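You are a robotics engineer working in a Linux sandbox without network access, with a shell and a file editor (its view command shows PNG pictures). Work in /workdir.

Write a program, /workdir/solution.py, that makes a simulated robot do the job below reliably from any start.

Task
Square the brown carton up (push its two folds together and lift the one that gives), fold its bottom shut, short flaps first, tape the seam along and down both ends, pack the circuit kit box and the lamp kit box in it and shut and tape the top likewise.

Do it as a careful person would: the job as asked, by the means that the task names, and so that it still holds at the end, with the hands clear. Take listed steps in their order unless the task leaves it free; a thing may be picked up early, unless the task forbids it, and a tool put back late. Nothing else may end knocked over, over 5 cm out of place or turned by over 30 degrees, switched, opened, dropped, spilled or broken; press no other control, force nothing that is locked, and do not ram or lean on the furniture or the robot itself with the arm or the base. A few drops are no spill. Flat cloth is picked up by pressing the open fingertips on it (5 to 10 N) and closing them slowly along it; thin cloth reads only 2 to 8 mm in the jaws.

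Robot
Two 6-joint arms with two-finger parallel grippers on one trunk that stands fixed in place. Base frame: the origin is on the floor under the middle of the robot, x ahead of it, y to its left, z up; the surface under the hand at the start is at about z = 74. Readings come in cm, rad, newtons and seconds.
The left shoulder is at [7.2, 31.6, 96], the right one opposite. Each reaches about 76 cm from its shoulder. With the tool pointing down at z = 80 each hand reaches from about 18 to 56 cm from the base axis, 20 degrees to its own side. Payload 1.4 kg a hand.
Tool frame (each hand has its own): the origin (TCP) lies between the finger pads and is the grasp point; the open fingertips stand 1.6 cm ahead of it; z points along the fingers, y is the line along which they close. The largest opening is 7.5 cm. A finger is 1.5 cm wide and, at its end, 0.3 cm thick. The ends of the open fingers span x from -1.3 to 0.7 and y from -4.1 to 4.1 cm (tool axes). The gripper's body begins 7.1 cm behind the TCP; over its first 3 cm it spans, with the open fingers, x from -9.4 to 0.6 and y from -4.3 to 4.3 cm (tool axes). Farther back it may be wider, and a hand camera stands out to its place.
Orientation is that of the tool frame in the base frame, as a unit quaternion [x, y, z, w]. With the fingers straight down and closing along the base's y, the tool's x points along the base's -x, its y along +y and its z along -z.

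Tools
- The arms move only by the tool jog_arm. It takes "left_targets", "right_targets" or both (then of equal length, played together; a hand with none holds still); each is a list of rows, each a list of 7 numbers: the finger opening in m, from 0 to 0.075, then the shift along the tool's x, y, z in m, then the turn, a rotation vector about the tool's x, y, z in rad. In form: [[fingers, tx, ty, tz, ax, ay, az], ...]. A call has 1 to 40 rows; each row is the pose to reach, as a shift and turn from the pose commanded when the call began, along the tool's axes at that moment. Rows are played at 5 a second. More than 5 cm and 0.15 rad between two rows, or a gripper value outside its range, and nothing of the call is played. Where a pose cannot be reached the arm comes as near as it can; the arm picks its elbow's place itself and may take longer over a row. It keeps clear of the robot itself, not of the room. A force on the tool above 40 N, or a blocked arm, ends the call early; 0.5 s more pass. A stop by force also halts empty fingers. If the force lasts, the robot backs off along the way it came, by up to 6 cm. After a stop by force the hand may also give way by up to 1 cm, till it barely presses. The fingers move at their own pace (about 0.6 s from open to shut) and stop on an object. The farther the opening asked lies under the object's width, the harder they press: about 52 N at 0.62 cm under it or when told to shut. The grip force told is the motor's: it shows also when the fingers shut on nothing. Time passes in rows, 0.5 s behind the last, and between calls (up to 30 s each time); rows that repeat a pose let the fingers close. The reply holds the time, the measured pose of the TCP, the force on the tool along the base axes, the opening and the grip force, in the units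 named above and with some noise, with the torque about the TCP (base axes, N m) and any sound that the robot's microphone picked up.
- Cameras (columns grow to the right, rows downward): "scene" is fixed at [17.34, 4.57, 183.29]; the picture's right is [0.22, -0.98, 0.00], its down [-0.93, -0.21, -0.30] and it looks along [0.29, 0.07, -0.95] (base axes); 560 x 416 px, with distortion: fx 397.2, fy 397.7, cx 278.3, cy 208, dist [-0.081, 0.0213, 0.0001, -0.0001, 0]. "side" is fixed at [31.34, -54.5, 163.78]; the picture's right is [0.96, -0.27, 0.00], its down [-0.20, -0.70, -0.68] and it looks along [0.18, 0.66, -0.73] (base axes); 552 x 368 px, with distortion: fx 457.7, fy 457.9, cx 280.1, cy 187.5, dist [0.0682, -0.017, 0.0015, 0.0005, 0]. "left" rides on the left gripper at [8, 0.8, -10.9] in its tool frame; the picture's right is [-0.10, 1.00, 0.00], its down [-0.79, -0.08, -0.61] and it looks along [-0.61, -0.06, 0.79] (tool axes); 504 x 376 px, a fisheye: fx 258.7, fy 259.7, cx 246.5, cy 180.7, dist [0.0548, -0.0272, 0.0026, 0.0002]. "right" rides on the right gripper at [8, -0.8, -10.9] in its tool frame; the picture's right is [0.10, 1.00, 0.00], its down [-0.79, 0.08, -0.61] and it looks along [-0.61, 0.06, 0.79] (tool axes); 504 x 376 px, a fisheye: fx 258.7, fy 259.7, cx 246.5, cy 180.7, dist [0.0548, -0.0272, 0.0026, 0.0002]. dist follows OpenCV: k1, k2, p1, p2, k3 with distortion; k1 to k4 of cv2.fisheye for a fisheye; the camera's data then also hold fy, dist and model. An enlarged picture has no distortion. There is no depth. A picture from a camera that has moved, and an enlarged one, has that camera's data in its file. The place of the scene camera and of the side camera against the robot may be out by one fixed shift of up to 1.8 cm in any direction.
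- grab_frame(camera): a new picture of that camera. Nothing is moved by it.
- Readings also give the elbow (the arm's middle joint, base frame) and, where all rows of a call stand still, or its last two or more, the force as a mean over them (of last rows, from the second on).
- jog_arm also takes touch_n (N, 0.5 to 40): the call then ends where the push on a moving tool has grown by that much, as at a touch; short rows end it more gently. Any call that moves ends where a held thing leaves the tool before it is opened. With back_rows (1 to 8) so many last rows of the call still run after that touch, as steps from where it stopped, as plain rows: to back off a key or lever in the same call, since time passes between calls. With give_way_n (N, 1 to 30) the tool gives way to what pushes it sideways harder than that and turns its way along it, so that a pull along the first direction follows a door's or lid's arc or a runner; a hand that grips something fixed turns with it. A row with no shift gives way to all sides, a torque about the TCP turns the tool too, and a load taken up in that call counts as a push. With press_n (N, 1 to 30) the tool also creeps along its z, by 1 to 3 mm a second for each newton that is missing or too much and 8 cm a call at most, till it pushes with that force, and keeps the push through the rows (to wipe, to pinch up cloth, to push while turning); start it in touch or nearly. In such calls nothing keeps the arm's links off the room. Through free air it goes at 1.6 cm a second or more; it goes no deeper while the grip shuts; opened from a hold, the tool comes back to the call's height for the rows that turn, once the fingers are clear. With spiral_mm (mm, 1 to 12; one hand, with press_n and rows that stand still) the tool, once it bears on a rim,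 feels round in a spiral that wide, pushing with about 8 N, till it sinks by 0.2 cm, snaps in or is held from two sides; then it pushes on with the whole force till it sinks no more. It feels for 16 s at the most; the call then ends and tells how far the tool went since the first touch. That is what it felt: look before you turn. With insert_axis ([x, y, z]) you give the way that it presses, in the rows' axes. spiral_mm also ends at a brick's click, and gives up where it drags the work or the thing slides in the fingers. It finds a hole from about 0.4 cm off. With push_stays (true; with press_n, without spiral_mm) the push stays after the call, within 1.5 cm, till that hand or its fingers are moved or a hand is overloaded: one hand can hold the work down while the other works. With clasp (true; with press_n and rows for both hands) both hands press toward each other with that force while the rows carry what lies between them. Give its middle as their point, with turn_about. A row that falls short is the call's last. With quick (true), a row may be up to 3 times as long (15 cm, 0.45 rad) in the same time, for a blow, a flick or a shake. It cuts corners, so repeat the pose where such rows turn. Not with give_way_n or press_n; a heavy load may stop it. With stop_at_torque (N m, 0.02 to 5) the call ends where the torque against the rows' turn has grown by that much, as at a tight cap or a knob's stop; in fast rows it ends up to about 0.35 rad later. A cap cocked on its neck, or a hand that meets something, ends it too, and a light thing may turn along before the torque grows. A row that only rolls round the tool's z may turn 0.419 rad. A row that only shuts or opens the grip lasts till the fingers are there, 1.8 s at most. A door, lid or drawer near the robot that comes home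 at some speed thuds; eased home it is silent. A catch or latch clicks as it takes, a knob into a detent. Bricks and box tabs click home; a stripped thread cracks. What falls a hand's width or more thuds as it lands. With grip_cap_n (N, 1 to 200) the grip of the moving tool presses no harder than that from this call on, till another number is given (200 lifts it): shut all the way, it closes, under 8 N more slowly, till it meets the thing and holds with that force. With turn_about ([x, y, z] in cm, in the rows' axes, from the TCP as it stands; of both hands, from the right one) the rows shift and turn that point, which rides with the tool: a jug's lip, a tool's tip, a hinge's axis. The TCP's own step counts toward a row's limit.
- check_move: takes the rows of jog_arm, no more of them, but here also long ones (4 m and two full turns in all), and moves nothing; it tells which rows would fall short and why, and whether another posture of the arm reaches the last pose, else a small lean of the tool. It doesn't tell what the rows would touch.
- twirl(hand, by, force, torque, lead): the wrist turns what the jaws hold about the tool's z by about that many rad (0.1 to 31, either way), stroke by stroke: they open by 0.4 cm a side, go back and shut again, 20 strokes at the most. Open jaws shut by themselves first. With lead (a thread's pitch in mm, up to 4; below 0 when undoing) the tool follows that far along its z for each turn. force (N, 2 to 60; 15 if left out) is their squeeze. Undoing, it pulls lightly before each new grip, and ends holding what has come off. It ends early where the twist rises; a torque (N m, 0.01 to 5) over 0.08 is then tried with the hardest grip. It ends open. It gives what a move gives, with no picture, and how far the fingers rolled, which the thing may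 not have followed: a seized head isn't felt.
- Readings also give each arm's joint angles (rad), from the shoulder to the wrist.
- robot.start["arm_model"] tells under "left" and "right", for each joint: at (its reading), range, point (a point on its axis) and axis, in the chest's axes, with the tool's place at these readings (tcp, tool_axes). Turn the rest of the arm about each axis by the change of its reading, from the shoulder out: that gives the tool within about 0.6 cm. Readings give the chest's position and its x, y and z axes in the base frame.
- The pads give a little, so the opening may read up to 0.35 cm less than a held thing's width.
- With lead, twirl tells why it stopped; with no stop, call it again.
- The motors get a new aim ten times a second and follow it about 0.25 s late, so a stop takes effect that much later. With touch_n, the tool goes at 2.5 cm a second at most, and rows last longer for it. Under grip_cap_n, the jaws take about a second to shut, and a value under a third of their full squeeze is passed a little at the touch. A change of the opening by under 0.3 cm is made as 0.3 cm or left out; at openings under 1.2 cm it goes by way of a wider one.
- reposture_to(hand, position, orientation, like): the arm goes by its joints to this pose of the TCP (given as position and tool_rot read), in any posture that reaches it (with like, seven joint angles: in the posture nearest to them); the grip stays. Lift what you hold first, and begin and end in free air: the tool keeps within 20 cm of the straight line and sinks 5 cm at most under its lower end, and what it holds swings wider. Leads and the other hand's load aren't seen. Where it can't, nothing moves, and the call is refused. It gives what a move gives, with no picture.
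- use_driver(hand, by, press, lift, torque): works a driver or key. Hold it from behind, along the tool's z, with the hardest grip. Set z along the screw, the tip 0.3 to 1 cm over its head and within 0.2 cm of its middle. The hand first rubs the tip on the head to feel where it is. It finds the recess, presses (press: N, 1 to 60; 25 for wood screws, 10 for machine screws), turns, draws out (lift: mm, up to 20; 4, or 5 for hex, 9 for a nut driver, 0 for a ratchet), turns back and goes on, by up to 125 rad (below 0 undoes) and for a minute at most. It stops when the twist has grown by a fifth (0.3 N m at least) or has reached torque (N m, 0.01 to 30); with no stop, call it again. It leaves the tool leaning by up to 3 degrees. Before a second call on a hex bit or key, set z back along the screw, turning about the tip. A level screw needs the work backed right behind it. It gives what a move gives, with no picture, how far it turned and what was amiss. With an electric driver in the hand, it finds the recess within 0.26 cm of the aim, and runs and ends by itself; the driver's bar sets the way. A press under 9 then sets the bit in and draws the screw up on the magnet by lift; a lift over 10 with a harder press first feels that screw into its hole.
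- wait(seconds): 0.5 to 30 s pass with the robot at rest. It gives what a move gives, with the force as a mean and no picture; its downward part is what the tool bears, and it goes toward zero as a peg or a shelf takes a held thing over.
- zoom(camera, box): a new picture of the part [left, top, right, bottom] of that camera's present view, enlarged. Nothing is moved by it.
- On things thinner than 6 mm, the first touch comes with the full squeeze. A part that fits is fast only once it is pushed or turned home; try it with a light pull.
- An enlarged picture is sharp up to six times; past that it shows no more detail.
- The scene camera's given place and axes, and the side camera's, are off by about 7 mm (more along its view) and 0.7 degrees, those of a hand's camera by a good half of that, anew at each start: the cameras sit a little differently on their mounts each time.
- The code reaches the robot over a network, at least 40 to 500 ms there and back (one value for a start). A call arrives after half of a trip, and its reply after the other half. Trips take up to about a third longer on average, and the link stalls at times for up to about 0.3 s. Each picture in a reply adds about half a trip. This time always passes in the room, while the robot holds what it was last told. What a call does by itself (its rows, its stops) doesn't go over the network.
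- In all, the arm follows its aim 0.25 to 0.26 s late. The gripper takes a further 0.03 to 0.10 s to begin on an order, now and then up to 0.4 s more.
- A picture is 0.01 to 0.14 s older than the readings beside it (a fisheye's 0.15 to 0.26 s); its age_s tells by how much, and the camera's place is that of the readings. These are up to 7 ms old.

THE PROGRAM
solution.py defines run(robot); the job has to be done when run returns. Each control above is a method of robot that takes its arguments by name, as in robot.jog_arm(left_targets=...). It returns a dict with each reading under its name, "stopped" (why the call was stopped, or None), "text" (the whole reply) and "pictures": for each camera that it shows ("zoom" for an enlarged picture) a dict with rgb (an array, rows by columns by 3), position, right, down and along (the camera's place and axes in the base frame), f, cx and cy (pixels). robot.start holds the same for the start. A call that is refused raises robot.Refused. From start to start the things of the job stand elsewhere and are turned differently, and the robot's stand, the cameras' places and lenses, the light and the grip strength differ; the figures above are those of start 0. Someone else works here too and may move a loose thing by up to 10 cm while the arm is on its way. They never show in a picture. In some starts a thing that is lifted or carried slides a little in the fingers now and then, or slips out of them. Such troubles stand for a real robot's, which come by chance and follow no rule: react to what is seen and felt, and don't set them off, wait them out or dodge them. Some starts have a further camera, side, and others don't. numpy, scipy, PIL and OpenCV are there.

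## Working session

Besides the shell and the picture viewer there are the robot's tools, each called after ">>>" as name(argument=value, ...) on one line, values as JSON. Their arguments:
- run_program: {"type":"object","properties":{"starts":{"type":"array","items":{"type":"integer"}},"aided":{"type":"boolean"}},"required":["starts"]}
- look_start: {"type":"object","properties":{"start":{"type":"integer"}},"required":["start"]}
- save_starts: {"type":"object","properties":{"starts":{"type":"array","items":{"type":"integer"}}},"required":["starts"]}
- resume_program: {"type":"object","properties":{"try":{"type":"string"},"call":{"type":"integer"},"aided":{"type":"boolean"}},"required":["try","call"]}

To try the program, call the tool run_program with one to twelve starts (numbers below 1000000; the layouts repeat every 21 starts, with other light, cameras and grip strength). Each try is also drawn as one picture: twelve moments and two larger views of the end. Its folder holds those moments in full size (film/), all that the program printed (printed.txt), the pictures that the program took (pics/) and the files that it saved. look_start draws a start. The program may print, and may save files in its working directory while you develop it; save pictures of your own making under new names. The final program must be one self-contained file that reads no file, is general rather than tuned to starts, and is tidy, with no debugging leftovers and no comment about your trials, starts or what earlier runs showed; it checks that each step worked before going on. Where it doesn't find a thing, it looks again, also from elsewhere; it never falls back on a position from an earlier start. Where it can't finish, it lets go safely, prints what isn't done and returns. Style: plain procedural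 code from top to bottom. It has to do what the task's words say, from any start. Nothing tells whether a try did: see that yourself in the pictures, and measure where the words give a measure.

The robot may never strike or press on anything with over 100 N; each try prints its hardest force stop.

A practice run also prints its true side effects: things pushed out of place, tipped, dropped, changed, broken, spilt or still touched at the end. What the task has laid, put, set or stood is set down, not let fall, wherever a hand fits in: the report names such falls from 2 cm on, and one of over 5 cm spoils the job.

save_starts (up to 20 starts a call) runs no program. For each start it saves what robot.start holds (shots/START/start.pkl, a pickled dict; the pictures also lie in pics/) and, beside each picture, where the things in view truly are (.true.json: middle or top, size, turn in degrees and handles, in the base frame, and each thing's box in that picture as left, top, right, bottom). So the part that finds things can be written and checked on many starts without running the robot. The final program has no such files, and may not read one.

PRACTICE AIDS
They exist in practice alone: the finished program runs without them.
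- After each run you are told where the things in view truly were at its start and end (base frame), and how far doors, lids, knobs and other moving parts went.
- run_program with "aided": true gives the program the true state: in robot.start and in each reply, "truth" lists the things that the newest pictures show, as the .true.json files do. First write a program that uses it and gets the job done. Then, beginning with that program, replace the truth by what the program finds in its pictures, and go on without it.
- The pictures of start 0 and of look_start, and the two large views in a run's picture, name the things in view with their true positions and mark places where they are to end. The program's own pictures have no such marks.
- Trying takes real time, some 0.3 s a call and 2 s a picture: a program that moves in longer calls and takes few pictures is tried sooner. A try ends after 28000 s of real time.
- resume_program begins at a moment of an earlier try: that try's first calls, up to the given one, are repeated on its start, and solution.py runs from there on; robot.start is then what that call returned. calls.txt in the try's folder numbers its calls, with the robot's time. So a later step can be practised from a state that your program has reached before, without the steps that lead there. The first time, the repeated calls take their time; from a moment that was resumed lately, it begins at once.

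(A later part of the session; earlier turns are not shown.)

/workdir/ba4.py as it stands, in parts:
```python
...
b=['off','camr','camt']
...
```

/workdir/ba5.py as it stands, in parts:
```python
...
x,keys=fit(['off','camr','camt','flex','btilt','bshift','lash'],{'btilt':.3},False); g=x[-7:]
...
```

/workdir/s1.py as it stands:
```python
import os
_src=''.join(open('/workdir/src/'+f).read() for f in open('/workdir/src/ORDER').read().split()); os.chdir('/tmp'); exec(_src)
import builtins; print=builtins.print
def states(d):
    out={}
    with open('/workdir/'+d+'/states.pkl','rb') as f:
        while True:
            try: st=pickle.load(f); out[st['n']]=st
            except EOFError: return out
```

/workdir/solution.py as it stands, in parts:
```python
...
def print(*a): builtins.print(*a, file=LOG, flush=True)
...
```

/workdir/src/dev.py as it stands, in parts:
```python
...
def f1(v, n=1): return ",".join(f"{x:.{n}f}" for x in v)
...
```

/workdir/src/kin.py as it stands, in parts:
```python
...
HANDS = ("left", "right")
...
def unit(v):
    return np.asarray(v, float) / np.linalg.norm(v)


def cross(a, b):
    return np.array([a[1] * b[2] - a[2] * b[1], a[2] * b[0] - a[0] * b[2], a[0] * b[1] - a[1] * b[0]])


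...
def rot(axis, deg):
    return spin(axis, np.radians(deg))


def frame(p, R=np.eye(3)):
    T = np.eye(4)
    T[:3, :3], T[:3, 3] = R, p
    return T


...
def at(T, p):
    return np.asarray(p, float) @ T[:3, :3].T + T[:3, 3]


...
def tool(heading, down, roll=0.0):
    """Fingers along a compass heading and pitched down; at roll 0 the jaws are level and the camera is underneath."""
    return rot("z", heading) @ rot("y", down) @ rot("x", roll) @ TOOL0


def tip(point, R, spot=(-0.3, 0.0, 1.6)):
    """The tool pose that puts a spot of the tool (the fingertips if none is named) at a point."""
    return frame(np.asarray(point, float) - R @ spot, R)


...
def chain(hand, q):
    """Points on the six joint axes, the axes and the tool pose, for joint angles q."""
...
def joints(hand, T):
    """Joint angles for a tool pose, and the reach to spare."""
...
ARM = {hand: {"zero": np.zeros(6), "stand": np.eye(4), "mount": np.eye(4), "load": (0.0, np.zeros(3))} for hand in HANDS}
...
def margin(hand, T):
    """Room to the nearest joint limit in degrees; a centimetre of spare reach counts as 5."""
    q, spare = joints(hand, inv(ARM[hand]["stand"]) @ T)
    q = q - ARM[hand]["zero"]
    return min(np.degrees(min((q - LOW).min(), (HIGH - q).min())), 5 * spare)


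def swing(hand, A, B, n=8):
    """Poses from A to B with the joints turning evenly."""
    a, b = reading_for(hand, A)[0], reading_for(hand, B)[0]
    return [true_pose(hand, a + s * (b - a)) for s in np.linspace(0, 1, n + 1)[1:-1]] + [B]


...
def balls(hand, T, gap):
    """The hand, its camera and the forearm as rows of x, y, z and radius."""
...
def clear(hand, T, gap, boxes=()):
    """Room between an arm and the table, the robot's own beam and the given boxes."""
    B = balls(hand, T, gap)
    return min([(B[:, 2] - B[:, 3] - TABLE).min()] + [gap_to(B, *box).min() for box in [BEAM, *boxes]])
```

View /workdir/v/a.jpg

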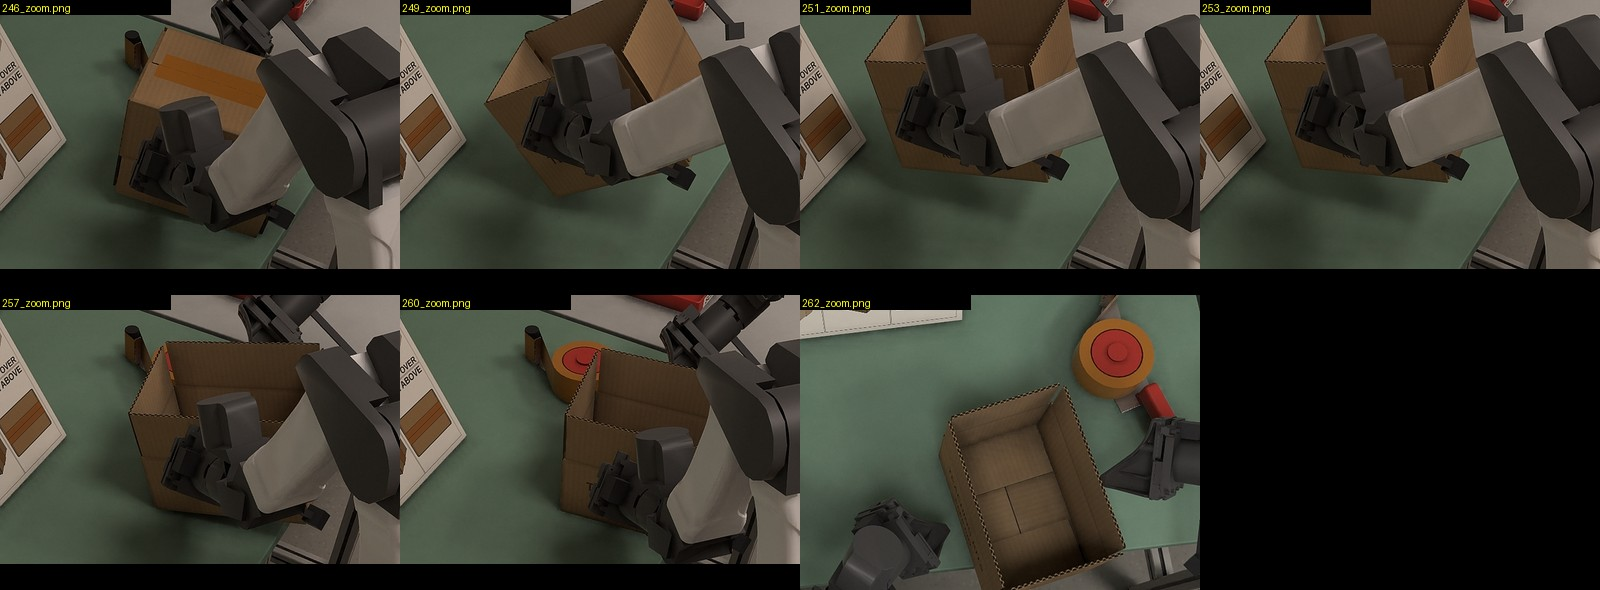

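```bash
cd /workdir && mv e4[0-2].py old/b/ && for f in ba1.py ba2.py ba4.py ba5.py; do echo "### $f"; cat $f; done; sed -n '/^def run(robot):/,/^RESUME/p' runs/036_start2/solution.py | grep -v RESUME= | head -30; python3 - <<'P'
import pickle
d=pickle.load(open('/workdir/shots/2/start.pkl','rb'))
print(d.keys())
for k,p in d['pictures'].items(): print(k,{a:(b.shape if a=='rgb' else b) for a,b in p.items()})
P
```

```text
### ba1.py
exec(open('/workdir/s1.py').read())
import cv2, itertools
data,truth,model=pickle.load(open('/workdir/runs/036_start2/calib.pkl','rb'))
data=[d for d in data if d['hand']!='scene']
def rays(p,uv):
    K=np.array([[p['f'],0,p['cx']],[0,p['fy'],p['cy']],[0,0,1]])
    x=(uv-[p['cx'],p['cy']])/[p['f'],p['fy']]; td=np.linalg.norm(x,axis=1); t=td.copy(); k=p['dist']
    for _ in range(10): t=td/(1+k[0]*t**2+k[1]*t**4+k[2]*t**6+k[3]*t**8)
    return np.column_stack([x*(np.sin(t)/np.maximum(td,1e-9))[:,None],np.cos(t)])
masks={}
for h in HANDS:
    st=np.array([d['pic']['rgb'].max(2) for d in data if d['hand']==h])
    m=(np.percentile(st,90,axis=0)>62).astype(np.uint8); masks[h]=cv2.erode(m,np.ones((9,9),np.uint8))
sift=cv2.SIFT_create(contrastThreshold=0.015)
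for d in data:
    g=cv2.resize(cv2.cvtColor(d['pic']['rgb'],cv2.COLOR_RGB2GRAY),None,fx=2,fy=2,interpolation=cv2.INTER_CUBIC)
    kp,de=sift.detectAndCompute(g,cv2.resize(masks[d['hand']],None,fx=2,fy=2))
    keep=[i for i,k in enumerate(kp) if k.size<25]
    d['uv']=(np.array([kp[i].pt for i in keep])-.25+.5)/2-.5; de=de[keep]; d['de']=np.sqrt(de/de.sum(1,keepdims=True))
    d['ray']=rays(d['pic'],d['uv']); p=d['pic']; d['C']=frame(p['position'],np.column_stack([p['right'],p['down'],p['along']]))
print([len(d['uv']) for d in data])
par={}
def find(a):
    while par.setdefault(a,a)!=a: a=par[a]
    return a
for i,j in itertools.combinations(range(len(data)),2):
    a,b=data[i],data[j]; D=a['de']@b['de'].T; nb=D.argmax(1); s=np.sort(D,1)[:,-2:]; dd=np.sqrt(np.maximum(2-2*s,0))
    ia=np.where((dd[:,1]<.75*dd[:,0])&(D.argmax(0)[nb]==np.arange(len(nb))))[0]; ib=nb[ia]
    ra,rb=a['ray'][ia],b['ray'][ib]; ok=(ra[:,2]>.3)&(rb[:,2]>.3); ia,ib,ra,rb=ia[ok],ib[ok],ra[ok],rb[ok]
    if len(ia)<20: continue
    E,m=cv2.findEssentialMat(ra[:,:2]/ra[:,2:],rb[:,:2]/rb[:,2:],np.eye(3),cv2.USAC_ACCURATE,.999,1/260)
    if m is None or m.sum()<18: continue
    for x,y in zip(ia[m.ravel()>0],ib[m.ravel()>0]): par[find((i,x))]=find((j,y))
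tr={}
for a in list(par): tr.setdefault(find(a),[]).append(a)
tr=[t for t in tr.values() if len(t)>=3 and len({a[0] for a in t})==len(t)]
print(len(tr),np.bincount([a[0] for t in tr for a in t],minlength=len(data)))
for d in data: d.pop('de'); d['pic'].pop('rgb')
pickle.dump((data,tr),open('/workdir/v/tracks.pkl','wb'))
### ba2.py
exec(open('/workdir/s1.py').read())
import scipy.sparse as sp, scipy.sparse.linalg as sl
data,tr=pickle.load(open('/workdir/v/tracks.pkl','rb'))
ci=np.array([a[0] for t in tr for a in t]); pi=np.array([k for k,t in enumerate(tr) for a in t]); r0=np.array([data[a[0]]['ray'][a[1]] for t in tr for a in t])
C0=np.array([d['C'] for d in data]); C=C0.copy(); N=len(data); M=len(tr)
def skew(v):
    z=np.zeros(len(v)); return np.array([[z,-v[:,2],v[:,1]],[v[:,2],z,-v[:,0]],[-v[:,1],v[:,0],z]]).transpose(2,0,1)
def tri(C,w):
    r=np.einsum('nij,nj->ni',C[ci,:3,:3],r0); P=(np.eye(3)-r[:,:,None]*r[:,None])*w[:,None,None]
    A=np.zeros((M,3,3))+1e-4*np.eye(3); b=np.zeros((M,3))+1e-4*np.array([70,10,78]); np.add.at(A,pi,P); np.add.at(b,pi,np.einsum('nij,nj->ni',P,C[ci,:3,3]))
    return np.linalg.solve(A,b[...,None])[...,0]
X=tri(C,np.ones(len(ci)))
for it in range(40):
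    r=np.einsum('nij,nj->ni',C[ci,:3,:3],r0); v=X[pi]-C[ci,:3,3]; L=np.linalg.norm(v,axis=1); u=v/L[:,None]
    e=(u-r)*260; en=np.linalg.norm(e,axis=1); sc=max(.5,20*.75**it); w=1/(1+(en/sc)**2)/sc**2*4
    Jx=(np.eye(3)-u[:,:,None]*u[:,None])/L[:,None,None]*260; Jc=np.concatenate([-Jx,skew(r)*260],2)
    V=np.zeros((M,3,3))+1e-4*np.eye(3); gx=np.zeros((M,3)); U=np.zeros((N,6,6)); gc=np.zeros((N,6)); Wm=np.zeros((M,N,6,3))
    np.add.at(V,pi,w[:,None,None]*Jx.transpose(0,2,1)@Jx); np.add.at(gx,pi,w[:,None]*np.einsum('nji,nj->ni',Jx,e))
    np.add.at(U,ci,w[:,None,None]*Jc.transpose(0,2,1)@Jc); np.add.at(gc,ci,w[:,None]*np.einsum('nji,nj->ni',Jc,e)); Wm[pi,ci]=w[:,None,None]*Jc.transpose(0,2,1)@Jx
    Wm=Wm.reshape(M,N*6,3); Vi=np.linalg.inv(V); Y=Wm@Vi
    H=sp.block_diag(list(U)).toarray()-Y.transpose(1,0,2).reshape(N*6,-1)@Wm.transpose(1,0,2).reshape(N*6,-1).T; g=gc.ravel()-np.einsum('mik,mk->i',Y,gx)
    d=np.concatenate([C[:,:3,3]-C0[:,:3,3],Rotation.from_matrix(C[:,:3,:3]@C0[:,:3,:3].transpose(0,2,1)).as_rotvec()],1)
    pr=np.tile([1,1,1,400,400,400],N)*1.0
    dc=-np.linalg.solve(H+np.diag(pr),g+pr*d.ravel()); dx=-np.einsum('mij,mj->mi',Vi,gx+np.einsum('mik,i->mk',Wm,dc))
    dc=dc.reshape(N,6); C[:,:3,3]+=dc[:,:3]; C[:,:3,:3]=Rotation.from_rotvec(dc[:,3:]).as_matrix()@C[:,:3,:3]; X+=dx
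print('median px',np.median(en),(en<1).mean())
for k,dd in enumerate(data):
    Ct=inv(dd['pose'])@C0[k]; T=C[k]@inv(Ct); P=dd['pose']
    print(dd['hand'][0],f1(np.degrees(dd['q']),0).ljust(26),'dp',f1(T[:3,3]-P[:3,3]).ljust(16),'dr(tool)',f1(np.degrees(Rotation.from_matrix(P[:3,:3].T@T[:3,:3]).as_rotvec())).ljust(16),'dq',f1(np.degrees(joints(dd['hand'],T)[0]-joints(dd['hand'],P)[0])).ljust(30),'%.2f'%np.median(en[ci==k]),f1(np.sign(dd['q']-dd['before']),0))
pickle.dump((C,X,H),open('/workdir/v/ba.pkl','wb'))
### ba4.py
exec(open('/workdir/s1.py').read())
data,tr=pickle.load(open('/workdir/v/tracks.pkl','rb')); C,X,H=pickle.load(open('/workdir/v/ba.pkl','rb'))
C0=np.array([d['C'] for d in data]); N=len(data)
D=np.concatenate([C[:,:3,3]-C0[:,:3,3],Rotation.from_matrix(C[:,:3,:3]@C0[:,:3,:3].transpose(0,2,1)).as_rotvec()],1)
def tw(a,p,c): return np.r_[np.cross(a,c-p),a]*np.pi/180
def cols(d):
    h=d['hand']; P,A,T=chain(h,d['q']); c=d['C'][:3,3]; out={}
    com=[((P[1]+P[2])/2,1.2,1),((P[2]+P[3])/2,1.0,2),((P[3]+P[4])/2,.45,3),(P[4]+3*A[5],.4,4),(at(T,[-4,0,-9]),.7,5)]
    for j in range(6):
        t=tw(A[j],P[j],c); q=d['q'][j]
        tau=sum(A[j]@np.cross(p-P[j],-UP*m*.098) for p,m,k in com if k>=j)
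        out['off',j]=t; out['gain',j]=t*q; out['sin',j]=t*np.sin(q); out['cos',j]=t*(np.cos(q)-1); out['flex',j]=t*tau; out['lash',j]=t*np.sign(q-d['before'][j]); out['glash',j]=t*np.tanh(tau/.05)
        out['sin2',j]=t*np.sin(2*q); out['cos2',j]=t*(np.cos(2*q)-1)
    F=[np.eye(3),rot(UP,np.degrees(d['q'][0]))]
    F+=[F[1]@rot([0,1,0],np.degrees(d['q'][1]))]; F+=[F[2]@rot([0,1,0],np.degrees(d['q'][2])-90)]; F+=[F[3]@rot([0,1,0],np.degrees(d['q'][3]))]; F+=[F[4]@rot(UP,np.degrees(d['q'][4]))]
    for j in range(6):
        for k in range(3):
            if abs(F[j][:,k]@A[j])<.9: out['tilt' if j else 'btilt',j*3+k]=tw(F[j][:,k],P[j],c)
            out['len' if j else 'bshift',j*3+k]=np.r_[F[j][:,k],0,0,0]*.2
    for k in range(3): out['camr',k]=tw(T[:3,k],c,c); out['camt',k]=np.r_[T[:3,k],0,0,0]
    return out
CO=[cols(d) for d in data]
def fit(groups,sig={},show=True):
    keys=[(h,k) for h in HANDS for k in CO[0] if k[0] in groups]
    J=np.array([np.concatenate([CO[i][k]*(d['hand']==h) for i,d in enumerate(data)]) for h,k in keys]).T
    G=[np.concatenate([np.r_[np.eye(3)[k],0,0,0] for d in data]) for k in range(3)]+[np.concatenate([tw(np.eye(3)[k],np.array([40,0,90]),d['C'][:3,3]) for d in data]) for k in range(3)]+[np.concatenate([np.r_[d['C'][:3,3]-[40,0,90],0,0,0]/100 for d in data])]
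    J=np.column_stack([J]+G); pr=np.array([1/sig.get(k[0],{'camr':.5,'camt':.3}.get(k[0],2))**2 for h,k in keys]+[1e-3]*7)
    Wt=np.linalg.inv(np.linalg.inv(H+np.diag(np.tile([1,1,1,400,400,400],N))*10)*4+np.diag(np.tile([.05**2]*3+[.0015**2]*3,N)))
    x=np.linalg.solve(J.T@Wt@J+np.diag(pr),J.T@Wt@D.ravel()); r=(D.ravel()-J@x); chi=r@Wt@r; r=r.reshape(N,6)
    print(groups,'chi',round(chi),'rms cm %.2f deg %.2f'%(np.sqrt((r[:,:3]**2).sum(1).mean()),np.degrees(np.sqrt((r[:,3:]**2).sum(1).mean()))))
    if show:
        for h in HANDS:
            print('  ',h[0],*[g+' '+f1([v for v,(hh,k) in zip(x,keys) if hh==h and k[0]==g],2)+' |' for g in groups])
        print('   gauge',x[-7:])
b=['off','camr','camt']
fit(b)
for g in (['gain'],['sin','cos'],['flex'],['lash'],['glash'],['tilt'],['btilt','bshift'],['len']): fit(b+g,show=False)
fit(b+['flex','lash']); fit(b+['flex','gain','lash']); fit(b+['flex','tilt','lash']); fit(b+['flex','sin','cos','lash']); fit(b+['flex','btilt','bshift','lash']); fit(b+['flex','lash','tilt','len','btilt','bshift','sin','cos','glash'],show=False)
### ba5.py
src=open('/workdir/ba4.py').read().split("b=['off'")[0].replace("        print('   gauge',x[-7:])","        print('   gauge',x[-7:])\n    return x,keys")
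exec(src)
_,truth,_=pickle.load(open('/workdir/runs/036_start2/calib.pkl','rb'))
for groups,sig in ((['off','camr','camt','flex','btilt','bshift','lash'],{'btilt':.3}),(['off','camr','camt','flex','bshift','lash'],{}),(['off','camr','camt','flex','bshift','lash','gain'],{'gain':.5}),(['off','camr','camt','flex','btilt','bshift','lash','len'],{'btilt':.3,'len':.5})):
    x,keys=fit(groups,sig); g=x[-7:]; o=np.array([40,0,90])
    Y=o+(X-g[:3]-o)@Rotation.from_rotvec(np.radians(g[3:6])).as_matrix()/(1+g[6]/100)
    for n in ('circuit kit box','lamp kit box'):
        t=truth[n]; Q=at(inv(frame(t['centre'],rot(UP,t['yaw']))),Y); k=(abs(Q[:,0])<9)&(abs(Q[:,1])<4)&(abs(Q[:,2])<4.5); Q=Q[k]
        top=Q[(Q[:,2]>2.5)&(abs(Q[:,1])<1.5)]; side=Q[(abs(Q[:,2])<2)&(abs(Q[:,1])>1.5)&(abs(Q[:,0])<7)]; end=Q[(abs(Q[:,2])<2)&(abs(Q[:,0])>7.2)]
        print(n,t['size'],'top',np.median(top[:,2]).round(2),'side',[np.median(side[side[:,1]*s>0,1]).round(2) for s in (-1,1)],'end',[np.median(end[end[:,0]*s>0,0]).round(2) for s in (-1,1)])
    k=(abs(Y[:,0]-44.3)<4)&(abs(Y[:,1]+9.8)<9)&(abs(Y[:,2]-75)<2); print('carton print',np.median(Y[k],0))
import cv2
x,keys=fit(['off','camr','camt','flex','btilt','bshift','lash'],{'btilt':.3},False); g=x[-7:]
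Y=o+(X-g[:3]-o)@Rotation.from_rotvec(np.radians(g[3:6])).as_matrix()/(1+g[6]/100)
im=np.full((700,1000,3),255,np.uint8); px=lambda p:(int(500-(p[1]-39)*25),int(350-(p[0]-48)*25))
cnt=np.array([len(t) for t in tr])
for p,c in zip(Y,cnt): cv2.circle(im,px(p),1+(c>5),(0,0,255) if p[2]>79.8 else (0,0,0),-1)
for n in ('circuit kit box','lamp kit box'):
    t=truth[n]; F=frame(t['centre'],rot(UP,t['yaw'])); cv2.polylines(im,[np.array([px(at(F,[a*8,b*2.4,0])) for a,b in ((1,1),(1,-1),(-1,-1),(-1,1))])],True,(255,0,0))
cv2.imwrite('/workdir/v/a.jpg',im)
def run(robot):
    begin(robot); rng=np.random.default_rng(1); data=[]
    obst=[thing(n) for n in ('circuit kit box','lamp kit box','red tape gun')]+[(frame([88,10,88]),np.array([20,40,16]))]
    home=dict(S['cmd'])
    for h in HANDS:
        s=1 if h=='left' else -1; n=0
        other='right' if h=='left' else 'left'
        while n<22:
            T=frame([rng.uniform(30,55),s*rng.uniform(-12,35),rng.uniform(86,108)],tool(rng.uniform(-70,70),rng.uniform(15,95),rng.uniform(-80,80)))
            eye=at(T,[8,0,-10.9]); look=T[:3,:3]@[-.61,0,.79]
            if unit(np.array([66,12,79])-eye)@look<np.cos(np.radians(28)) or margin(h,T)<10: continue
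            way=swing(h,S['cmd'][h],T)
            if min(clear(h,P,7.5,obst) for P in way[1:])<4 or min((handgap(P,home[other],7.5,7.5) if h=='left' else handgap(home[other],P,7.5,7.5)) for P in way)<6: continue
            before=qread(h)
            r=move(**{h:way},step=4.5,turn=.14,hold=3); n+=1
            p=call('grab_frame',camera=h)['pictures'][h]
            data.append(dict(hand=h,q=qread(h,r),before=before,cmd=T,pose=S['pose'][h],pic=p,force=r[h+'_force']))
        move(**{h:swing(h,S['cmd'][h],home[h])},step=4.5,turn=.14,hold=1)
    data.append(dict(hand='scene',pic=snap('scene')))
    pickle.dump((data,S['truth'],robot.start['arm_model']),open('calib.pkl','wb'))

def run(robot):
    try: _run(robot)
    finally: record()
dict_keys(['stopped', 'text', 't', 'left_position', 'left_tool_rot', 'left_force', 'left_ft_torque', 'left_finger_gap', 'left_gripper_force', 'left_joint angles', 'left_elbow', 'right_position', 'right_tool_rot', 'right_force', 'right_ft_torque', 'right_finger_gap', 'right_gripper_force', 'right_joint angles', 'right_elbow', 'chest position', 'chest axes', 'pictures', 'arm_model'])
scene {'position': array([ 17.91,   9.44, 184.53]), 'right': array([-0.1096, -0.994 ,  0.    ]), 'down': array([-0.9627,  0.1061, -0.2487]), 'along': array([ 0.2472, -0.0273, -0.9686]), 'f': 410.2, 'cx': 278.3, 'cy': 208.0, 'fy': 410.8, 'dist': array([-0.081 ,  0.0213,  0.0001, -0.0001,  0.    ]), 'model': 'radial', 'age_s': 0.07, 'rgb': (416, 560, 3)}
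right {'position': array([ 22.66, -38.13, 107.89]), 'right': array([-0.0869,  0.9962, -0.0046]), 'down': array([0.7928, 0.072 , 0.6053]), 'along': array([ 0.6033,  0.049 , -0.796 ]), 'f': 258.7, 'cx': 246.5, 'cy': 180.7, 'fy': 259.7, 'dist': array([ 0.0548, -0.0272,  0.0026,  0.0002]), 'model': 'fisheye', 'age_s': 0.246, 'rgb': (376, 504, 3)}
left {'position': array([ 10.53,  53.9 , 107.81]), 'right': array([ 0.0879,  0.9961, -0.0011]), 'down': array([ 0.7891, -0.069 ,  0.6104]), 'along': array([ 0.6079, -0.0545, -0.7921]), 'f': 258.7, 'cx': 246.5, 'cy': 180.7, 'fy': 259.7, 'dist': array([ 0.0548, -0.0272,  0.0026,  0.0002]), 'model': 'fisheye', 'age_s': 0.201, 'rgb': (376, 504, 3)}
side {'position': array([  9.25,  68.59, 158.7 ]), 'right': array([-0.8575, -0.5144,  0.    ]), 'down': array([-0.4113,  0.6857, -0.6005]), 'along': array([ 0.3089, -0.515 , -0.7996]), 'f': 358.7, 'cx': 280.1, 'cy': 187.5, 'fy': 358.9, 'dist': array([ 0.0682, -0.017 ,  0.0015,  0.0005,  0.    ]), 'model': 'radial', 'age_s': 0.064, 'rgb': (368, 552, 3)}
```

```bash
cd /workdir && python3 - <<'P'
import pickle,json,glob,os,numpy as np
for s in sorted(int(x) for x in os.listdir('shots')):
    d=pickle.load(open(f'shots/{s}/start.pkl','rb')); T={}
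    for f in glob.glob(f'shots/{s}/pics/*.true.json'):
        for th in json.load(open(f))['things']: T[th['name']]=th
    print(s,d['chest position'],T['brown carton']['foot_top_z'],T['brown carton']['size'],T.get('brown carton back wall',{}).get('centre',[0,0,0])[2],T.get('carton leaflet',{}).get('centre'),T.get('carton leaflet',{}).get('yaw'),np.round(d['left_position']),np.round(d['right_position']),T.get('lamp kit box',{}).get('size'))
P
cat runs/067_start2/pics/262_zoom.json; python3 -c "
from PIL import Image; print(Image.open('/workdir/runs/067_start2/pics/262_zoom.png').size)"; cat runs/067_start2/pics/*scene.json | tail -1 | cut -c1-600
```

```text
0 [-0.0, -0.01, 96.0] [74.0, 74.3] [22.0, 10.1, 0.4] 75.1 None None [19. 52. 97.] [ 30. -38.  97.] [16.0, 4.8, 6.5]
1 [0.01, -0.0, 96.03] [74.0, 74.3] [22.0, 10.1, 0.4] 75.1 None None [ 26.  47. 100.] [ 26. -46.  97.] [16.0, 4.8, 6.5]
2 [-0.01, -0.01, 96.0] [74.0, 74.3] [22.0, 10.1, 0.4] 75.1 None None [19. 53. 97.] [ 31. -38.  97.] [16.0, 4.8, 6.5]
{"position": [17.91, 9.44, 184.53], "right": [-0.1096, -0.994, 0.0], "down": [-0.9627, 0.1061, -0.2487], "along": [0.2472, -0.0273, -0.9686], "f": 1085.8, "cx": 111.9, "cy": 233.8, "age_s": 0.065}(560, 414)
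{"position": [17.91, 9.44, 184.53], "right": [-0.1096, -0.994, 0.0], "down": [-0.9627, 0.1061, -0.2487], "along": [0.2472, -0.0273, -0.9686], "f": 410.2, "cx": 278.3, "cy": 208.0, "fy": 410.8, "dist": [-0.081, 0.0213, 0.0001, -0.0001, 0], "model": "radial", "age_s": 0.054}Traceback (most recent call last):
  File "<stdin>", line 6, in <module>
KeyError: 'brown carton'
```

```bash
cd /workdir && python3 - <<'P'
import pickle,json,glob,os,numpy as np
for s in sorted(int(x) for x in os.listdir('shots')):
    d=pickle.load(open(f'shots/{s}/start.pkl','rb')); T={}
    for f in glob.glob(f'shots/{s}/pics/*.true.json'):
        for th in json.load(open(f))['things']: T[th['name']]=th
    g=lambda n,k: T.get(n,{}).get(k)
    print(s,d['chest position'][2],g('lamp kit box','foot_top_z'),g('brown carton','size'),(g('brown carton back wall','centre') or [0])[-1],g('carton leaflet','centre'),g('carton leaflet','yaw'),np.round(d['left_position']),np.round(d['right_position']),np.round(d['left_tool_rot'],1),g('lamp kit box','size'))
P
```

```text
0 96.0 [74.0, 80.5] [22.0, 10.1, 0.4] 75.1 None None [19. 52. 97.] [ 30. -38.  97.] [-0.  1.  0. -0.] [16.0, 4.8, 6.5]
1 96.03 [74.0, 80.5] [22.0, 10.1, 0.4] 75.1 None None [ 26.  47. 100.] [ 26. -46.  97.] [-0.  1.  0.  0.] [16.0, 4.8, 6.5]
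2 96.0 [74.0, 80.5] [22.0, 10.1, 0.4] 75.1 None None [19. 53. 97.] [ 31. -38.  97.] [-0.  1.  0. -0.] [16.0, 4.8, 6.5]
3 95.99 [74.0, 80.5] None 75.1 None None [ 19.  52. 100.] [ 30. -38.  97.] [-0.  1.  0.  0.] [16.0, 4.8, 6.5]
4 96.02 [74.0, 80.5] None 75.1 None None [ 22.  50. 101.] [ 29. -42.  97.] [-0.  1.  0. -0.] [16.0, 4.8, 6.5]
5 96.01 [74.0, 80.5] None 75.1 None None [22. 50. 97.] [ 29. -41.  96.] [-0.  1. -0. -0.] [16.0, 4.8, 6.5]
6 95.99 [74.0, 80.5] None 75.1 None None [ 18.  53. 102.] [27. -1. 97.] [-0.  1.  0.  0.] [16.0, 4.8, 6.5]
7 96.02 [74.0, 80.5] [22.0, 10.1, 0.4] 75.1 None None [21. 51. 97.] [27. -3. 97.] [-0.  1.  0. -0.] [16.0, 4.8, 6.5]
8 95.99 [74.0, 80.5] [22.0, 10.1, 0.4] 75.1 None None [16. 54. 97.] [27.  1. 97.] [-0.  1.  0. -0.] [16.0, 4.8, 6.5]
9 96.0 [74.0, 80.5] [22.0, 10.1, 0.4] 75.1 None None [31. 25. 97.] [27. -7. 97.] [0. 1. 0. 0.] [16.0, 4.8, 6.5]
10 96.01 [74.0, 80.5] [22.0, 10.1, 0.4] 75.1 None None [21. 51. 97.] [27. -6. 97.] [-0.  1. -0. -0.] [16.0, 4.8, 6.5]
11 96.02 [74.0, 80.5] None 75.1 None None [18. 53. 97.] [ 31. -37.  97.] [-0.  1. -0. -0.] [16.0, 4.8, 6.5]
12 96.0 [74.0, 80.5] None 75.1 None None [28. 33. 97.] [ 31. -37.  97.] [0. 1. 0. 0.] [16.0, 4.8, 6.5]
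13 96.01 [74.0, 80.5] None 75.1 None None [ 30.  26. 102.] [ 30. -40.  96.] [0. 1. 0. 0.] [16.0, 4.8, 6.5]
14 96.0 [74.0, 80.5] [22.0, 10.1, 0.4] 75.1 None None [28. 44. 97.] [ 35. -19.  97.] [-0.  1.  0. -0.] [16.0, 4.8, 6.5]
15 96.0 [74.0, 80.5] [22.0, 10.1, 0.4] 75.1 None None [19. 53. 99.] [27. -1. 97.] [-0.  1.  0. -0.] [16.0, 4.8, 6.5]
16 95.99 [74.0, 80.5] None 75.1 None None [27.  6. 97.] [ 28. -18. 103.] [0. 1. 0. 0.] [16.0, 4.8, 6.5]
17 96.01 [74.0, 80.5] None 75.1 None None [32. 23. 97.] [ 28. -43.  97.] [ 0.  1. -0.  0.] [16.0, 4.8, 6.5]
18 96.0 [74.0, 80.5] None 75.1 None None [16. 54. 97.] [27.  1. 97.] [-0.  1.  0. -0.] [16.0, 4.8, 6.5]
19 96.0 [74.0, 80.5] [22.0, 10.1, 0.4] 75.1 None None [23. 50. 97.] [ 28. -42.  97.] [-0.  1.  0. -0.] [16.0, 4.8, 6.5]
21 95.98 [74.0, 80.5] [22.0, 10.1, 0.4] 75.1 None None [19. 52. 99.] [27.  0. 97.] [-0.  1.  0. -0.] [16.0, 4.8, 6.5]
22 96.0 [74.0, 80.5] [22.0, 10.1, 0.4] 75.1 None None [26. 47. 97.] [ 32. -11.  97.] [-0.  1.  0. -0.] [16.0, 4.8, 6.5]
23 95.99 [74.0, 80.5] [22.0, 10.1, 0.4] 75.1 None None [ 19.  53. 103.] [ 31. -38.  97.] [-0.  1.  0.  0.] [16.0, 4.8, 6.5]
35 96.0 [74.0, 80.5] [22.0, 10.1, 0.4] 75.1 None None [28. 44. 97.] [ 35. -19.  97.] [-0.  1.  0. -0.] [16.0, 4.8, 6.5]
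37 96.01 [74.0, 80.5] [22.0, 10.1, 0.4] 75.1 None None [27.  6. 99.] [ 32. -24. 100.] [ 0.  1. -0.  0.] [16.0, 4.8, 6.5]
100 96.0 [74.0, 80.5] [22.0, 10.1, 0.4] 75.1 None None [29. 42. 97.] [ 32. -23.  97.] [-0.  1.  0. -0.] [16.0, 4.8, 6.5]
101 96.0 [74.0, 80.5] None 75.1 None None [23. 49. 97.] [ 28. -43.  99.] [-0.  1.  0. -0.] [16.0, 4.8, 6.5]
102 95.99 [74.0, 80.5] None 75.1 None None [16. 55. 97.] [27.  3. 97.] [-0.  1. -0. -0.] [16.0, 4.8, 6.5]
103 96.0 [74.0, 80.5] [22.0, 10.1, 0.4] 75.1 None None [23. 50. 97.] [ 28. -42.  97.] [-0.  1.  0. -0.] [16.0, 4.8, 6.5]
104 96.01 [74.0, 80.5] None 75.1 None None [18. 53. 97.] [27. -2. 97.] [-0.  1.  0. -0.] [16.0, 4.8, 6.5]
5000 96.01 [74.0, 80.5] [22.0, 10.1, 0.4] 75.1 None None [19. 53. 97.] [ 31. -38.  97.] [-0.  1.  0.  0.] [16.0, 4.8, 6.5]
5001 96.0 [74.0, 80.5] None 75.1 None None [ 19.  53. 103.] [27. -3. 97.] [-0.  1.  0. -0.] [16.0, 4.8, 6.5]
5002 96.0 [74.0, 80.5] None 75.1 None None [ 22.  50. 101.] [ 29. -42.  97.] [-0.  1.  0. -0.] [16.0, 4.8, 6.5]
5003 96.02 [74.0, 80.5] None 75.1 None None [ 22.  50. 100.] [ 29. -41.  96.] [-0.  1.  0. -0.] [16.0, 4.8, 6.5]
77777 96.0 [74.0, 80.5] [22.0, 10.1, 0.4] 75.1 None None [28. 43. 97.] [ 35. -19.  97.] [-0.  1.  0. -0.] [16.0, 4.8, 6.5]
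77778 96.01 [74.0, 80.5] None 75.1 None None [ 32.  36. 103.] [27. -1. 97.] [ 0.  1.  0. -0.] [16.0, 4.8, 6.5]
```

```bash
cd /workdir && cat > /tmp/t.py <<'P'
exec(open('/workdir/s1.py').read())
rng=np.random.default_rng(0)
for h in HANDS: ARM[h].update(zero=np.zeros(6),stand=np.eye(4))
def tw(a,p,c): return np.r_[np.cross(a,c-p),a]*np.pi/180
def J(T,spot,cam):
    q=joints('left',T)[0]; P,A,_=chain('left',q); c=at(T,spot)
    cols=[tw(A[j],P[j],c) for j in range(6)]+[tw(T[:3,k],c,c)*cam for k in range(3)]+[np.r_[T[:3,k],0,0,0]*cam for k in range(3)]
    cols+=[np.r_[np.eye(3)[k],0,0,0] for k in range(3)]+[tw(np.eye(3)[k],P[0],c) for k in range(2)]+[np.r_[c-[62,5,78],0,0,0]/100*cam]
    return np.array(cols).T
prior=np.diag(1/np.array([2.5]*6+[.5]*3+[.3]*3+[1]*3+[.5]*2+[1.])**2)
work=[tip(p,tool(*r)) for p,r in (((45,15,75),(-70,48,-60)),((41,10,92),(-80,55,0)),((43,-3,88),(-46,30,-62)),((50,35,78),(0,80,0)),((39,-8,92),(-6,35,0)),((40,-1,95),(-53,25,0)),((41,0,78),(-90,85,0)),((41,0,92),(-90,60,30)),((35,20,95),(0,50,0)))]
JW=np.vstack([J(T,[0,0,1.6],0)[:3] for T in work])
Wt=np.diag(1/np.array([.1]*3+[.0025]*3)**2)
leaf=[(frame([88,0,88]),np.array([22,70,16]))]
C=[]
while len(C)<700:
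    row=(5*rng.integers(5,12),5*rng.integers(2,9),5*rng.integers(18,23),10*rng.integers(-9,5),10*rng.integers(1,10),10*rng.integers(-9,10))
    T=frame(row[:3],tool(*row[3:])); eye=at(T,[8,.8,-10.9]); look=T[:3,:3]@[-.61,-.06,.79]
    d=np.array([60,5,77])-eye
    if unit(d)@look<np.cos(np.radians(22)) or margin('left',T)<14 or np.linalg.norm(d)>52 or d[2]>-14: continue
    B=balls('left',T,0)
    if (B[:,2]-B[:,3]).min()<86 or (B[:,1]-B[:,3]).min()<5 or clear('left',T,0,leaf)<6: continue
    j=J(T,[8,.8,-10.9],1); C.append((row,T,j.T@Wt@j))
def score(ix): return np.sqrt(np.trace(JW@np.linalg.solve(prior+sum(C[i][2] for i in ix),JW.T))/len(work))
park=frame([24,48,99],tool(0,90))
for n in (5,6,7,9):
    ix=list(rng.choice(len(C),n))
    for it in range(3):
        for k in range(n): ix[k]=min(range(len(C)),key=lambda i:score(ix[:k]+[i]+ix[k+1:]))
    import itertools
    Q={i:joints('left',C[i][1])[0] for i in ix}; qp=joints('left',park)[0]
    if n<=7:
        cost=lambda o:sum(np.abs(a-b).max() for a,b in zip([qp]+[Q[i] for i in o],[Q[i] for i in o]+[qp]))
        o=min(itertools.permutations(ix),key=cost); Ts=[park]+[C[i][1] for i in o]+[park]
        way=[T for a,b in zip(Ts,Ts[1:]) for T in swing('left',a,b)]; Bs=[balls('left',T,0) for T in way]
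        print(n,round(score(ix),3),[tuple(map(int,C[i][0])) for i in o],round(cost(o),1),'low',min((B[:,2]-B[:,3]).min() for B in Bs).round(1),'y',min((B[:,1]-B[:,3]).min() for B in Bs).round(1),min(clear('left',T,0,leaf) for T in way).round(1))
    else: print(n,score(ix))
P
python3 /tmp/t.py
```

```text
5 0.156 [(55, 20, 105, 0, 60, 80), (55, 25, 90, -30, 10, 80), (40, 20, 90, -60, 10, -90), (25, 10, 90, -20, 60, -60), (50, 10, 90, -10, 80, -40)] 10.5 low 77.7 y 1.7 1.1
6 0.144 [(50, 15, 95, -30, 80, 60), (30, 20, 95, -10, 40, 90), (55, 25, 90, -30, 10, 80), (40, 20, 90, -60, 10, -90), (25, 10, 90, -20, 60, -60), (50, 10, 90, -10, 80, -40)] 11.4 low 77.7 y 1.7 3.7
7 0.134 [(50, 15, 95, -30, 80, 60), (55, 40, 90, -50, 40, 10), (45, 15, 90, -20, 30, 90), (40, 20, 90, -60, 10, -90), (25, 10, 90, -20, 60, -60), (50, 10, 90, -10, 80, -40), (50, 10, 90, -10, 80, -40)] 10.4 low 80.0 y 1.7 6.0
9 0.11680711093940423
```

```bash
cd /workdir && python3 - <<'P'
s=open('/tmp/t.py').read().split("for n in (5,6,7,9)")[0].replace("len(C)<700","len(C)<900")
s+='''
import functools
C.append((None,park,0)); PK=len(C)-1
@functools.cache
def link(i,j):
    way=swing('left',C[i][1],C[j][1],6); Bs=[balls('left',T,0) for T in way]
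    ok=min((B[:,2]-B[:,3]).min() for B in Bs)>85.5 and min((B[:,1]-B[:,3]).min() for B in Bs)>4 and min(clear('left',T,0,leaf) for T in way)>4
    return np.abs(joints('left',C[i][1])[0]-joints('left',C[j][1])[0]).max()*.002+(0 if ok else 1)
for trial in range(3):
    n=7; ix=list(rng.choice(PK,n))
    for it in range(4):
        for k in range(n):
            seq=[PK]+ix+[PK]; sc=sorted((score(ix[:k]+[i]+ix[k+1:]),i) for i in range(PK)); best=(9,ix[k])
            for v,i in sc:
                if v>best[0]: break
                if i in ix[:k]+ix[k+1:]: continue
                best=min(best,(v+link(seq[k],i)+link(i,seq[k+2]),i))
            ix[k]=best[1]
    seq=[PK]+ix+[PK]; print(round(score(ix),3),[tuple(map(int,C[i][0])) for i in ix],round(sum(link(a,b) for a,b in zip(seq,seq[1:]))/.002,1))
'''
exec(s)
P
```

```text
0.14 [(40, 25, 95, 10, 20, 90), (55, 15, 100, -30, 70, 90), (45, 15, 90, -90, 30, -90), (25, 10, 90, -20, 60, -60), (50, 15, 90, -10, 80, -20), (50, 30, 95, -40, 10, 80), (55, 40, 90, -50, 40, 10)] 13.0
0.137 [(50, 10, 90, -10, 80, -40), (40, 15, 90, -50, 20, -90), (25, 10, 90, -20, 60, -60), (45, 15, 90, -90, 30, -90), (55, 40, 90, -50, 40, 10), (55, 15, 100, -30, 70, 90), (40, 25, 95, 10, 20, 90)] 12.1
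0.14 [(50, 10, 90, -10, 80, -40), (45, 10, 90, -30, 40, -70), (55, 40, 90, -50, 40, 10), (35, 30, 90, -80, 30, -70), (55, 15, 100, -30, 70, 90), (45, 20, 90, 0, 20, 90), (30, 20, 95, -10, 40, 90)] 11.7
```

```bash
cd /workdir && cat > /tmp/t.py <<'P'
exec(open('/workdir/s1.py').read()); import json,glob
os.chdir('/workdir')
def px(p,P):
    R=np.array([p['right'],p['down'],p['along']]); K=np.array([[p['f'],0,p['cx']],[0,p['fy'],p['cy']],[0,0,1]])
    return cv2.projectPoints((np.array([P],float)-p['position'])@R.T,np.zeros(3),np.zeros(3),K,p['dist'])[0][0,0]
for s in sorted(int(x) for x in os.listdir('shots'))[:30]:
    d=pickle.load(open(f'shots/{s}/start.pkl','rb')); T={}
    for f in glob.glob(f'shots/{s}/pics/*.true.json'):
        for th in json.load(open(f))['things']: T[th['name']]=th
    p=d['pictures']['scene']; im=cv2.GaussianBlur(p['rgb'].astype(np.float32),(0,0),1); L=np.log(im+4); uv=np.dstack([L[...,0]-L[...,1],L[...,2]-L[...,1]])
    g=uv[...,0]<-.15; t=np.median(uv[g],0); out=f'{s:3} table {f1(t,2)} {np.median(im[g][:,1]):.0f} |'
    for n,z,r in (('brown carton back wall',0,12),('lamp kit box',3.2,3),('circuit kit box',3.2,3)):
        c=np.array(T[n]['centre'])+[0,0,z]; 
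        if 'kit' in n: c=at(frame(c,rot('z',T[n]['yaw'])),[6.5,0,0])
        x,y=px(p,c).astype(int); out+=' '+f1(np.median(uv[y-r:y+r,x-r:x+r].reshape(-1,2),0)-t,2)+f' {np.median(im[y-r:y+r,x-r:x+r,1]):.0f} |'
    w=im.min(2)>np.percentile(im.min(2),98); out+=' white '+f1(np.median(uv[w],0)-t,2)
    rd=uv[...,0]>.9; out+=' red '+f1(np.median(uv[rd],0)-t,2)
    print(out)
P
python3 /tmp/t.py
```

```text
  0 table -0.20,-0.15 92 | 0.43,-0.18 84 | 0.41,-1.58 130 | 0.67,0.54 41 | white 0.21,0.14 red 1.26,0.04
  1 table -0.16,-0.18 99 | 0.43,-0.18 80 | 0.40,-1.51 128 | 0.85,0.71 35 | white 0.23,0.10 red 1.24,0.00
  2 table -0.18,-0.17 87 | 0.42,-0.18 81 | 0.41,-1.33 103 | 0.68,0.56 37 | white 0.21,0.14 red 1.24,0.03
  3 table -0.22,-0.17 91 | 0.42,-0.18 83 | 0.40,-1.53 137 | 0.70,0.56 44 | white 0.21,0.14 red 1.24,0.04
  4 table -0.21,-0.17 86 | 0.43,-0.19 82 | 0.39,-1.04 117 | 0.53,0.42 38 | white 0.21,0.15 red 1.29,0.02
  5 table -0.21,-0.16 104 | 0.42,-0.18 95 | 0.20,-0.35 108 | 0.62,0.50 49 | white 0.21,0.14 red 1.24,0.04
  6 table -0.20,-0.17 86 | 0.43,-0.19 67 | 0.41,-1.44 115 | 0.79,0.67 31 | white 0.21,0.15 red 1.25,0.02
  7 table -0.19,-0.17 90 | 0.44,-0.20 69 | 0.40,-1.39 124 | 0.66,0.52 46 | white 0.21,0.15 red 1.30,0.02
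  8 table -0.18,-0.19 91 | 0.42,-0.18 87 | 0.40,-1.22 128 | 0.74,0.61 37 | white 0.21,0.15 red 1.28,0.04
  9 table -0.16,-0.23 91 | 0.23,0.12 45 | 0.22,0.14 72 | 0.27,0.19 46 | white 0.21,0.16 red 1.23,-0.01
 10 table -0.15,-0.12 81 | 0.44,-0.18 65 | 0.42,-1.12 88 | 0.57,0.43 57 | white 0.22,0.15 red 1.28,0.01
 11 table -0.15,-0.21 87 | 0.44,-0.18 80 | 0.40,-1.21 121 | 0.72,0.58 33 | white 0.22,0.15 red 1.24,0.04
 12 table -0.22,-0.14 101 | 0.42,-0.18 87 | 0.21,0.14 196 | 0.61,0.47 57 | white 0.21,0.14 red 1.22,0.01
 13 table -0.22,-0.16 91 | 0.42,-0.18 83 | 0.22,0.14 54 | 0.61,0.46 48 | white 0.21,0.14 red 1.25,0.04
 14 table -0.18,-0.19 75 | 0.44,-0.21 53 | 0.40,-1.27 112 | 0.45,0.32 72 | white 0.21,0.15 red 1.32,-0.01
 15 table -0.17,-0.19 100 | 0.43,-0.21 71 | 0.40,-1.23 140 | 0.68,0.53 49 | white 0.21,0.14 red 1.25,0.01
 16 table -0.15,-0.22 85 | 0.45,-0.19 64 | 0.41,-1.22 134 | 0.84,0.70 29 | white 0.22,0.16 red 1.21,0.01
 17 table -0.21,-0.15 96 | 0.42,-0.18 85 | 0.42,-1.38 119 | 0.78,0.64 39 | white 0.21,0.14 red 1.23,0.05
 18 table -0.16,-0.18 79 | 0.43,-0.18 66 | 0.40,-1.24 112 | 0.69,0.57 32 | white 0.22,0.15 red 1.25,0.04
 19 table -0.17,-0.22 88 | 0.43,-0.18 75 | 0.39,-1.20 127 | 0.77,0.63 34 | white 0.23,0.10 red 1.28,0.00
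 21 table -0.18,-0.16 94 | 0.43,-0.20 67 | 0.36,-0.81 97 | 0.60,0.48 45 | white 0.21,0.14 red 1.30,0.02
 22 table -0.18,-0.18 85 | 0.42,-0.19 73 | 0.41,-1.37 115 | 0.69,0.55 38 | white 0.21,0.15 red 1.28,0.01
 23 table -0.28,-0.13 88 | 0.42,-0.18 82 | 0.41,-1.56 139 | 0.47,0.34 79 | white 0.21,0.14 red 1.26,0.02
 35 table -0.16,-0.20 89 | 0.44,-0.20 63 | 0.41,-1.48 133 | 0.61,0.46 56 | white 0.21,0.15 red 1.26,0.01
 37 table -0.21,-0.15 86 | 0.41,-0.15 57 | 0.41,-1.56 118 | 0.69,0.56 37 | white 0.21,0.14 red 1.18,-0.01
100 table -0.19,-0.16 85 | 0.42,-0.16 53 | 0.40,-1.46 127 | 0.69,0.56 36 | white 0.22,0.11 red 1.32,0.02
101 table -0.17,-0.17 87 | 0.43,-0.18 75 | 0.40,-1.17 125 | 0.76,0.62 36 | white 0.23,0.10 red 1.28,0.03
102 table -0.20,-0.16 92 | 0.42,-0.18 79 | 0.40,-0.96 95 | 0.45,0.31 83 | white 0.21,0.14 red 1.24,0.01
103 table -0.20,-0.18 83 | 0.43,-0.19 72 | 0.41,-1.35 123 | 0.75,0.61 35 | white 0.21,0.15 red 1.27,0.04
104 table -0.20,-0.15 90 | 0.42,-0.20 67 | 0.39,-1.32 128 | 0.63,0.51 38 | white 0.21,0.14 red 1.25,0.04
```

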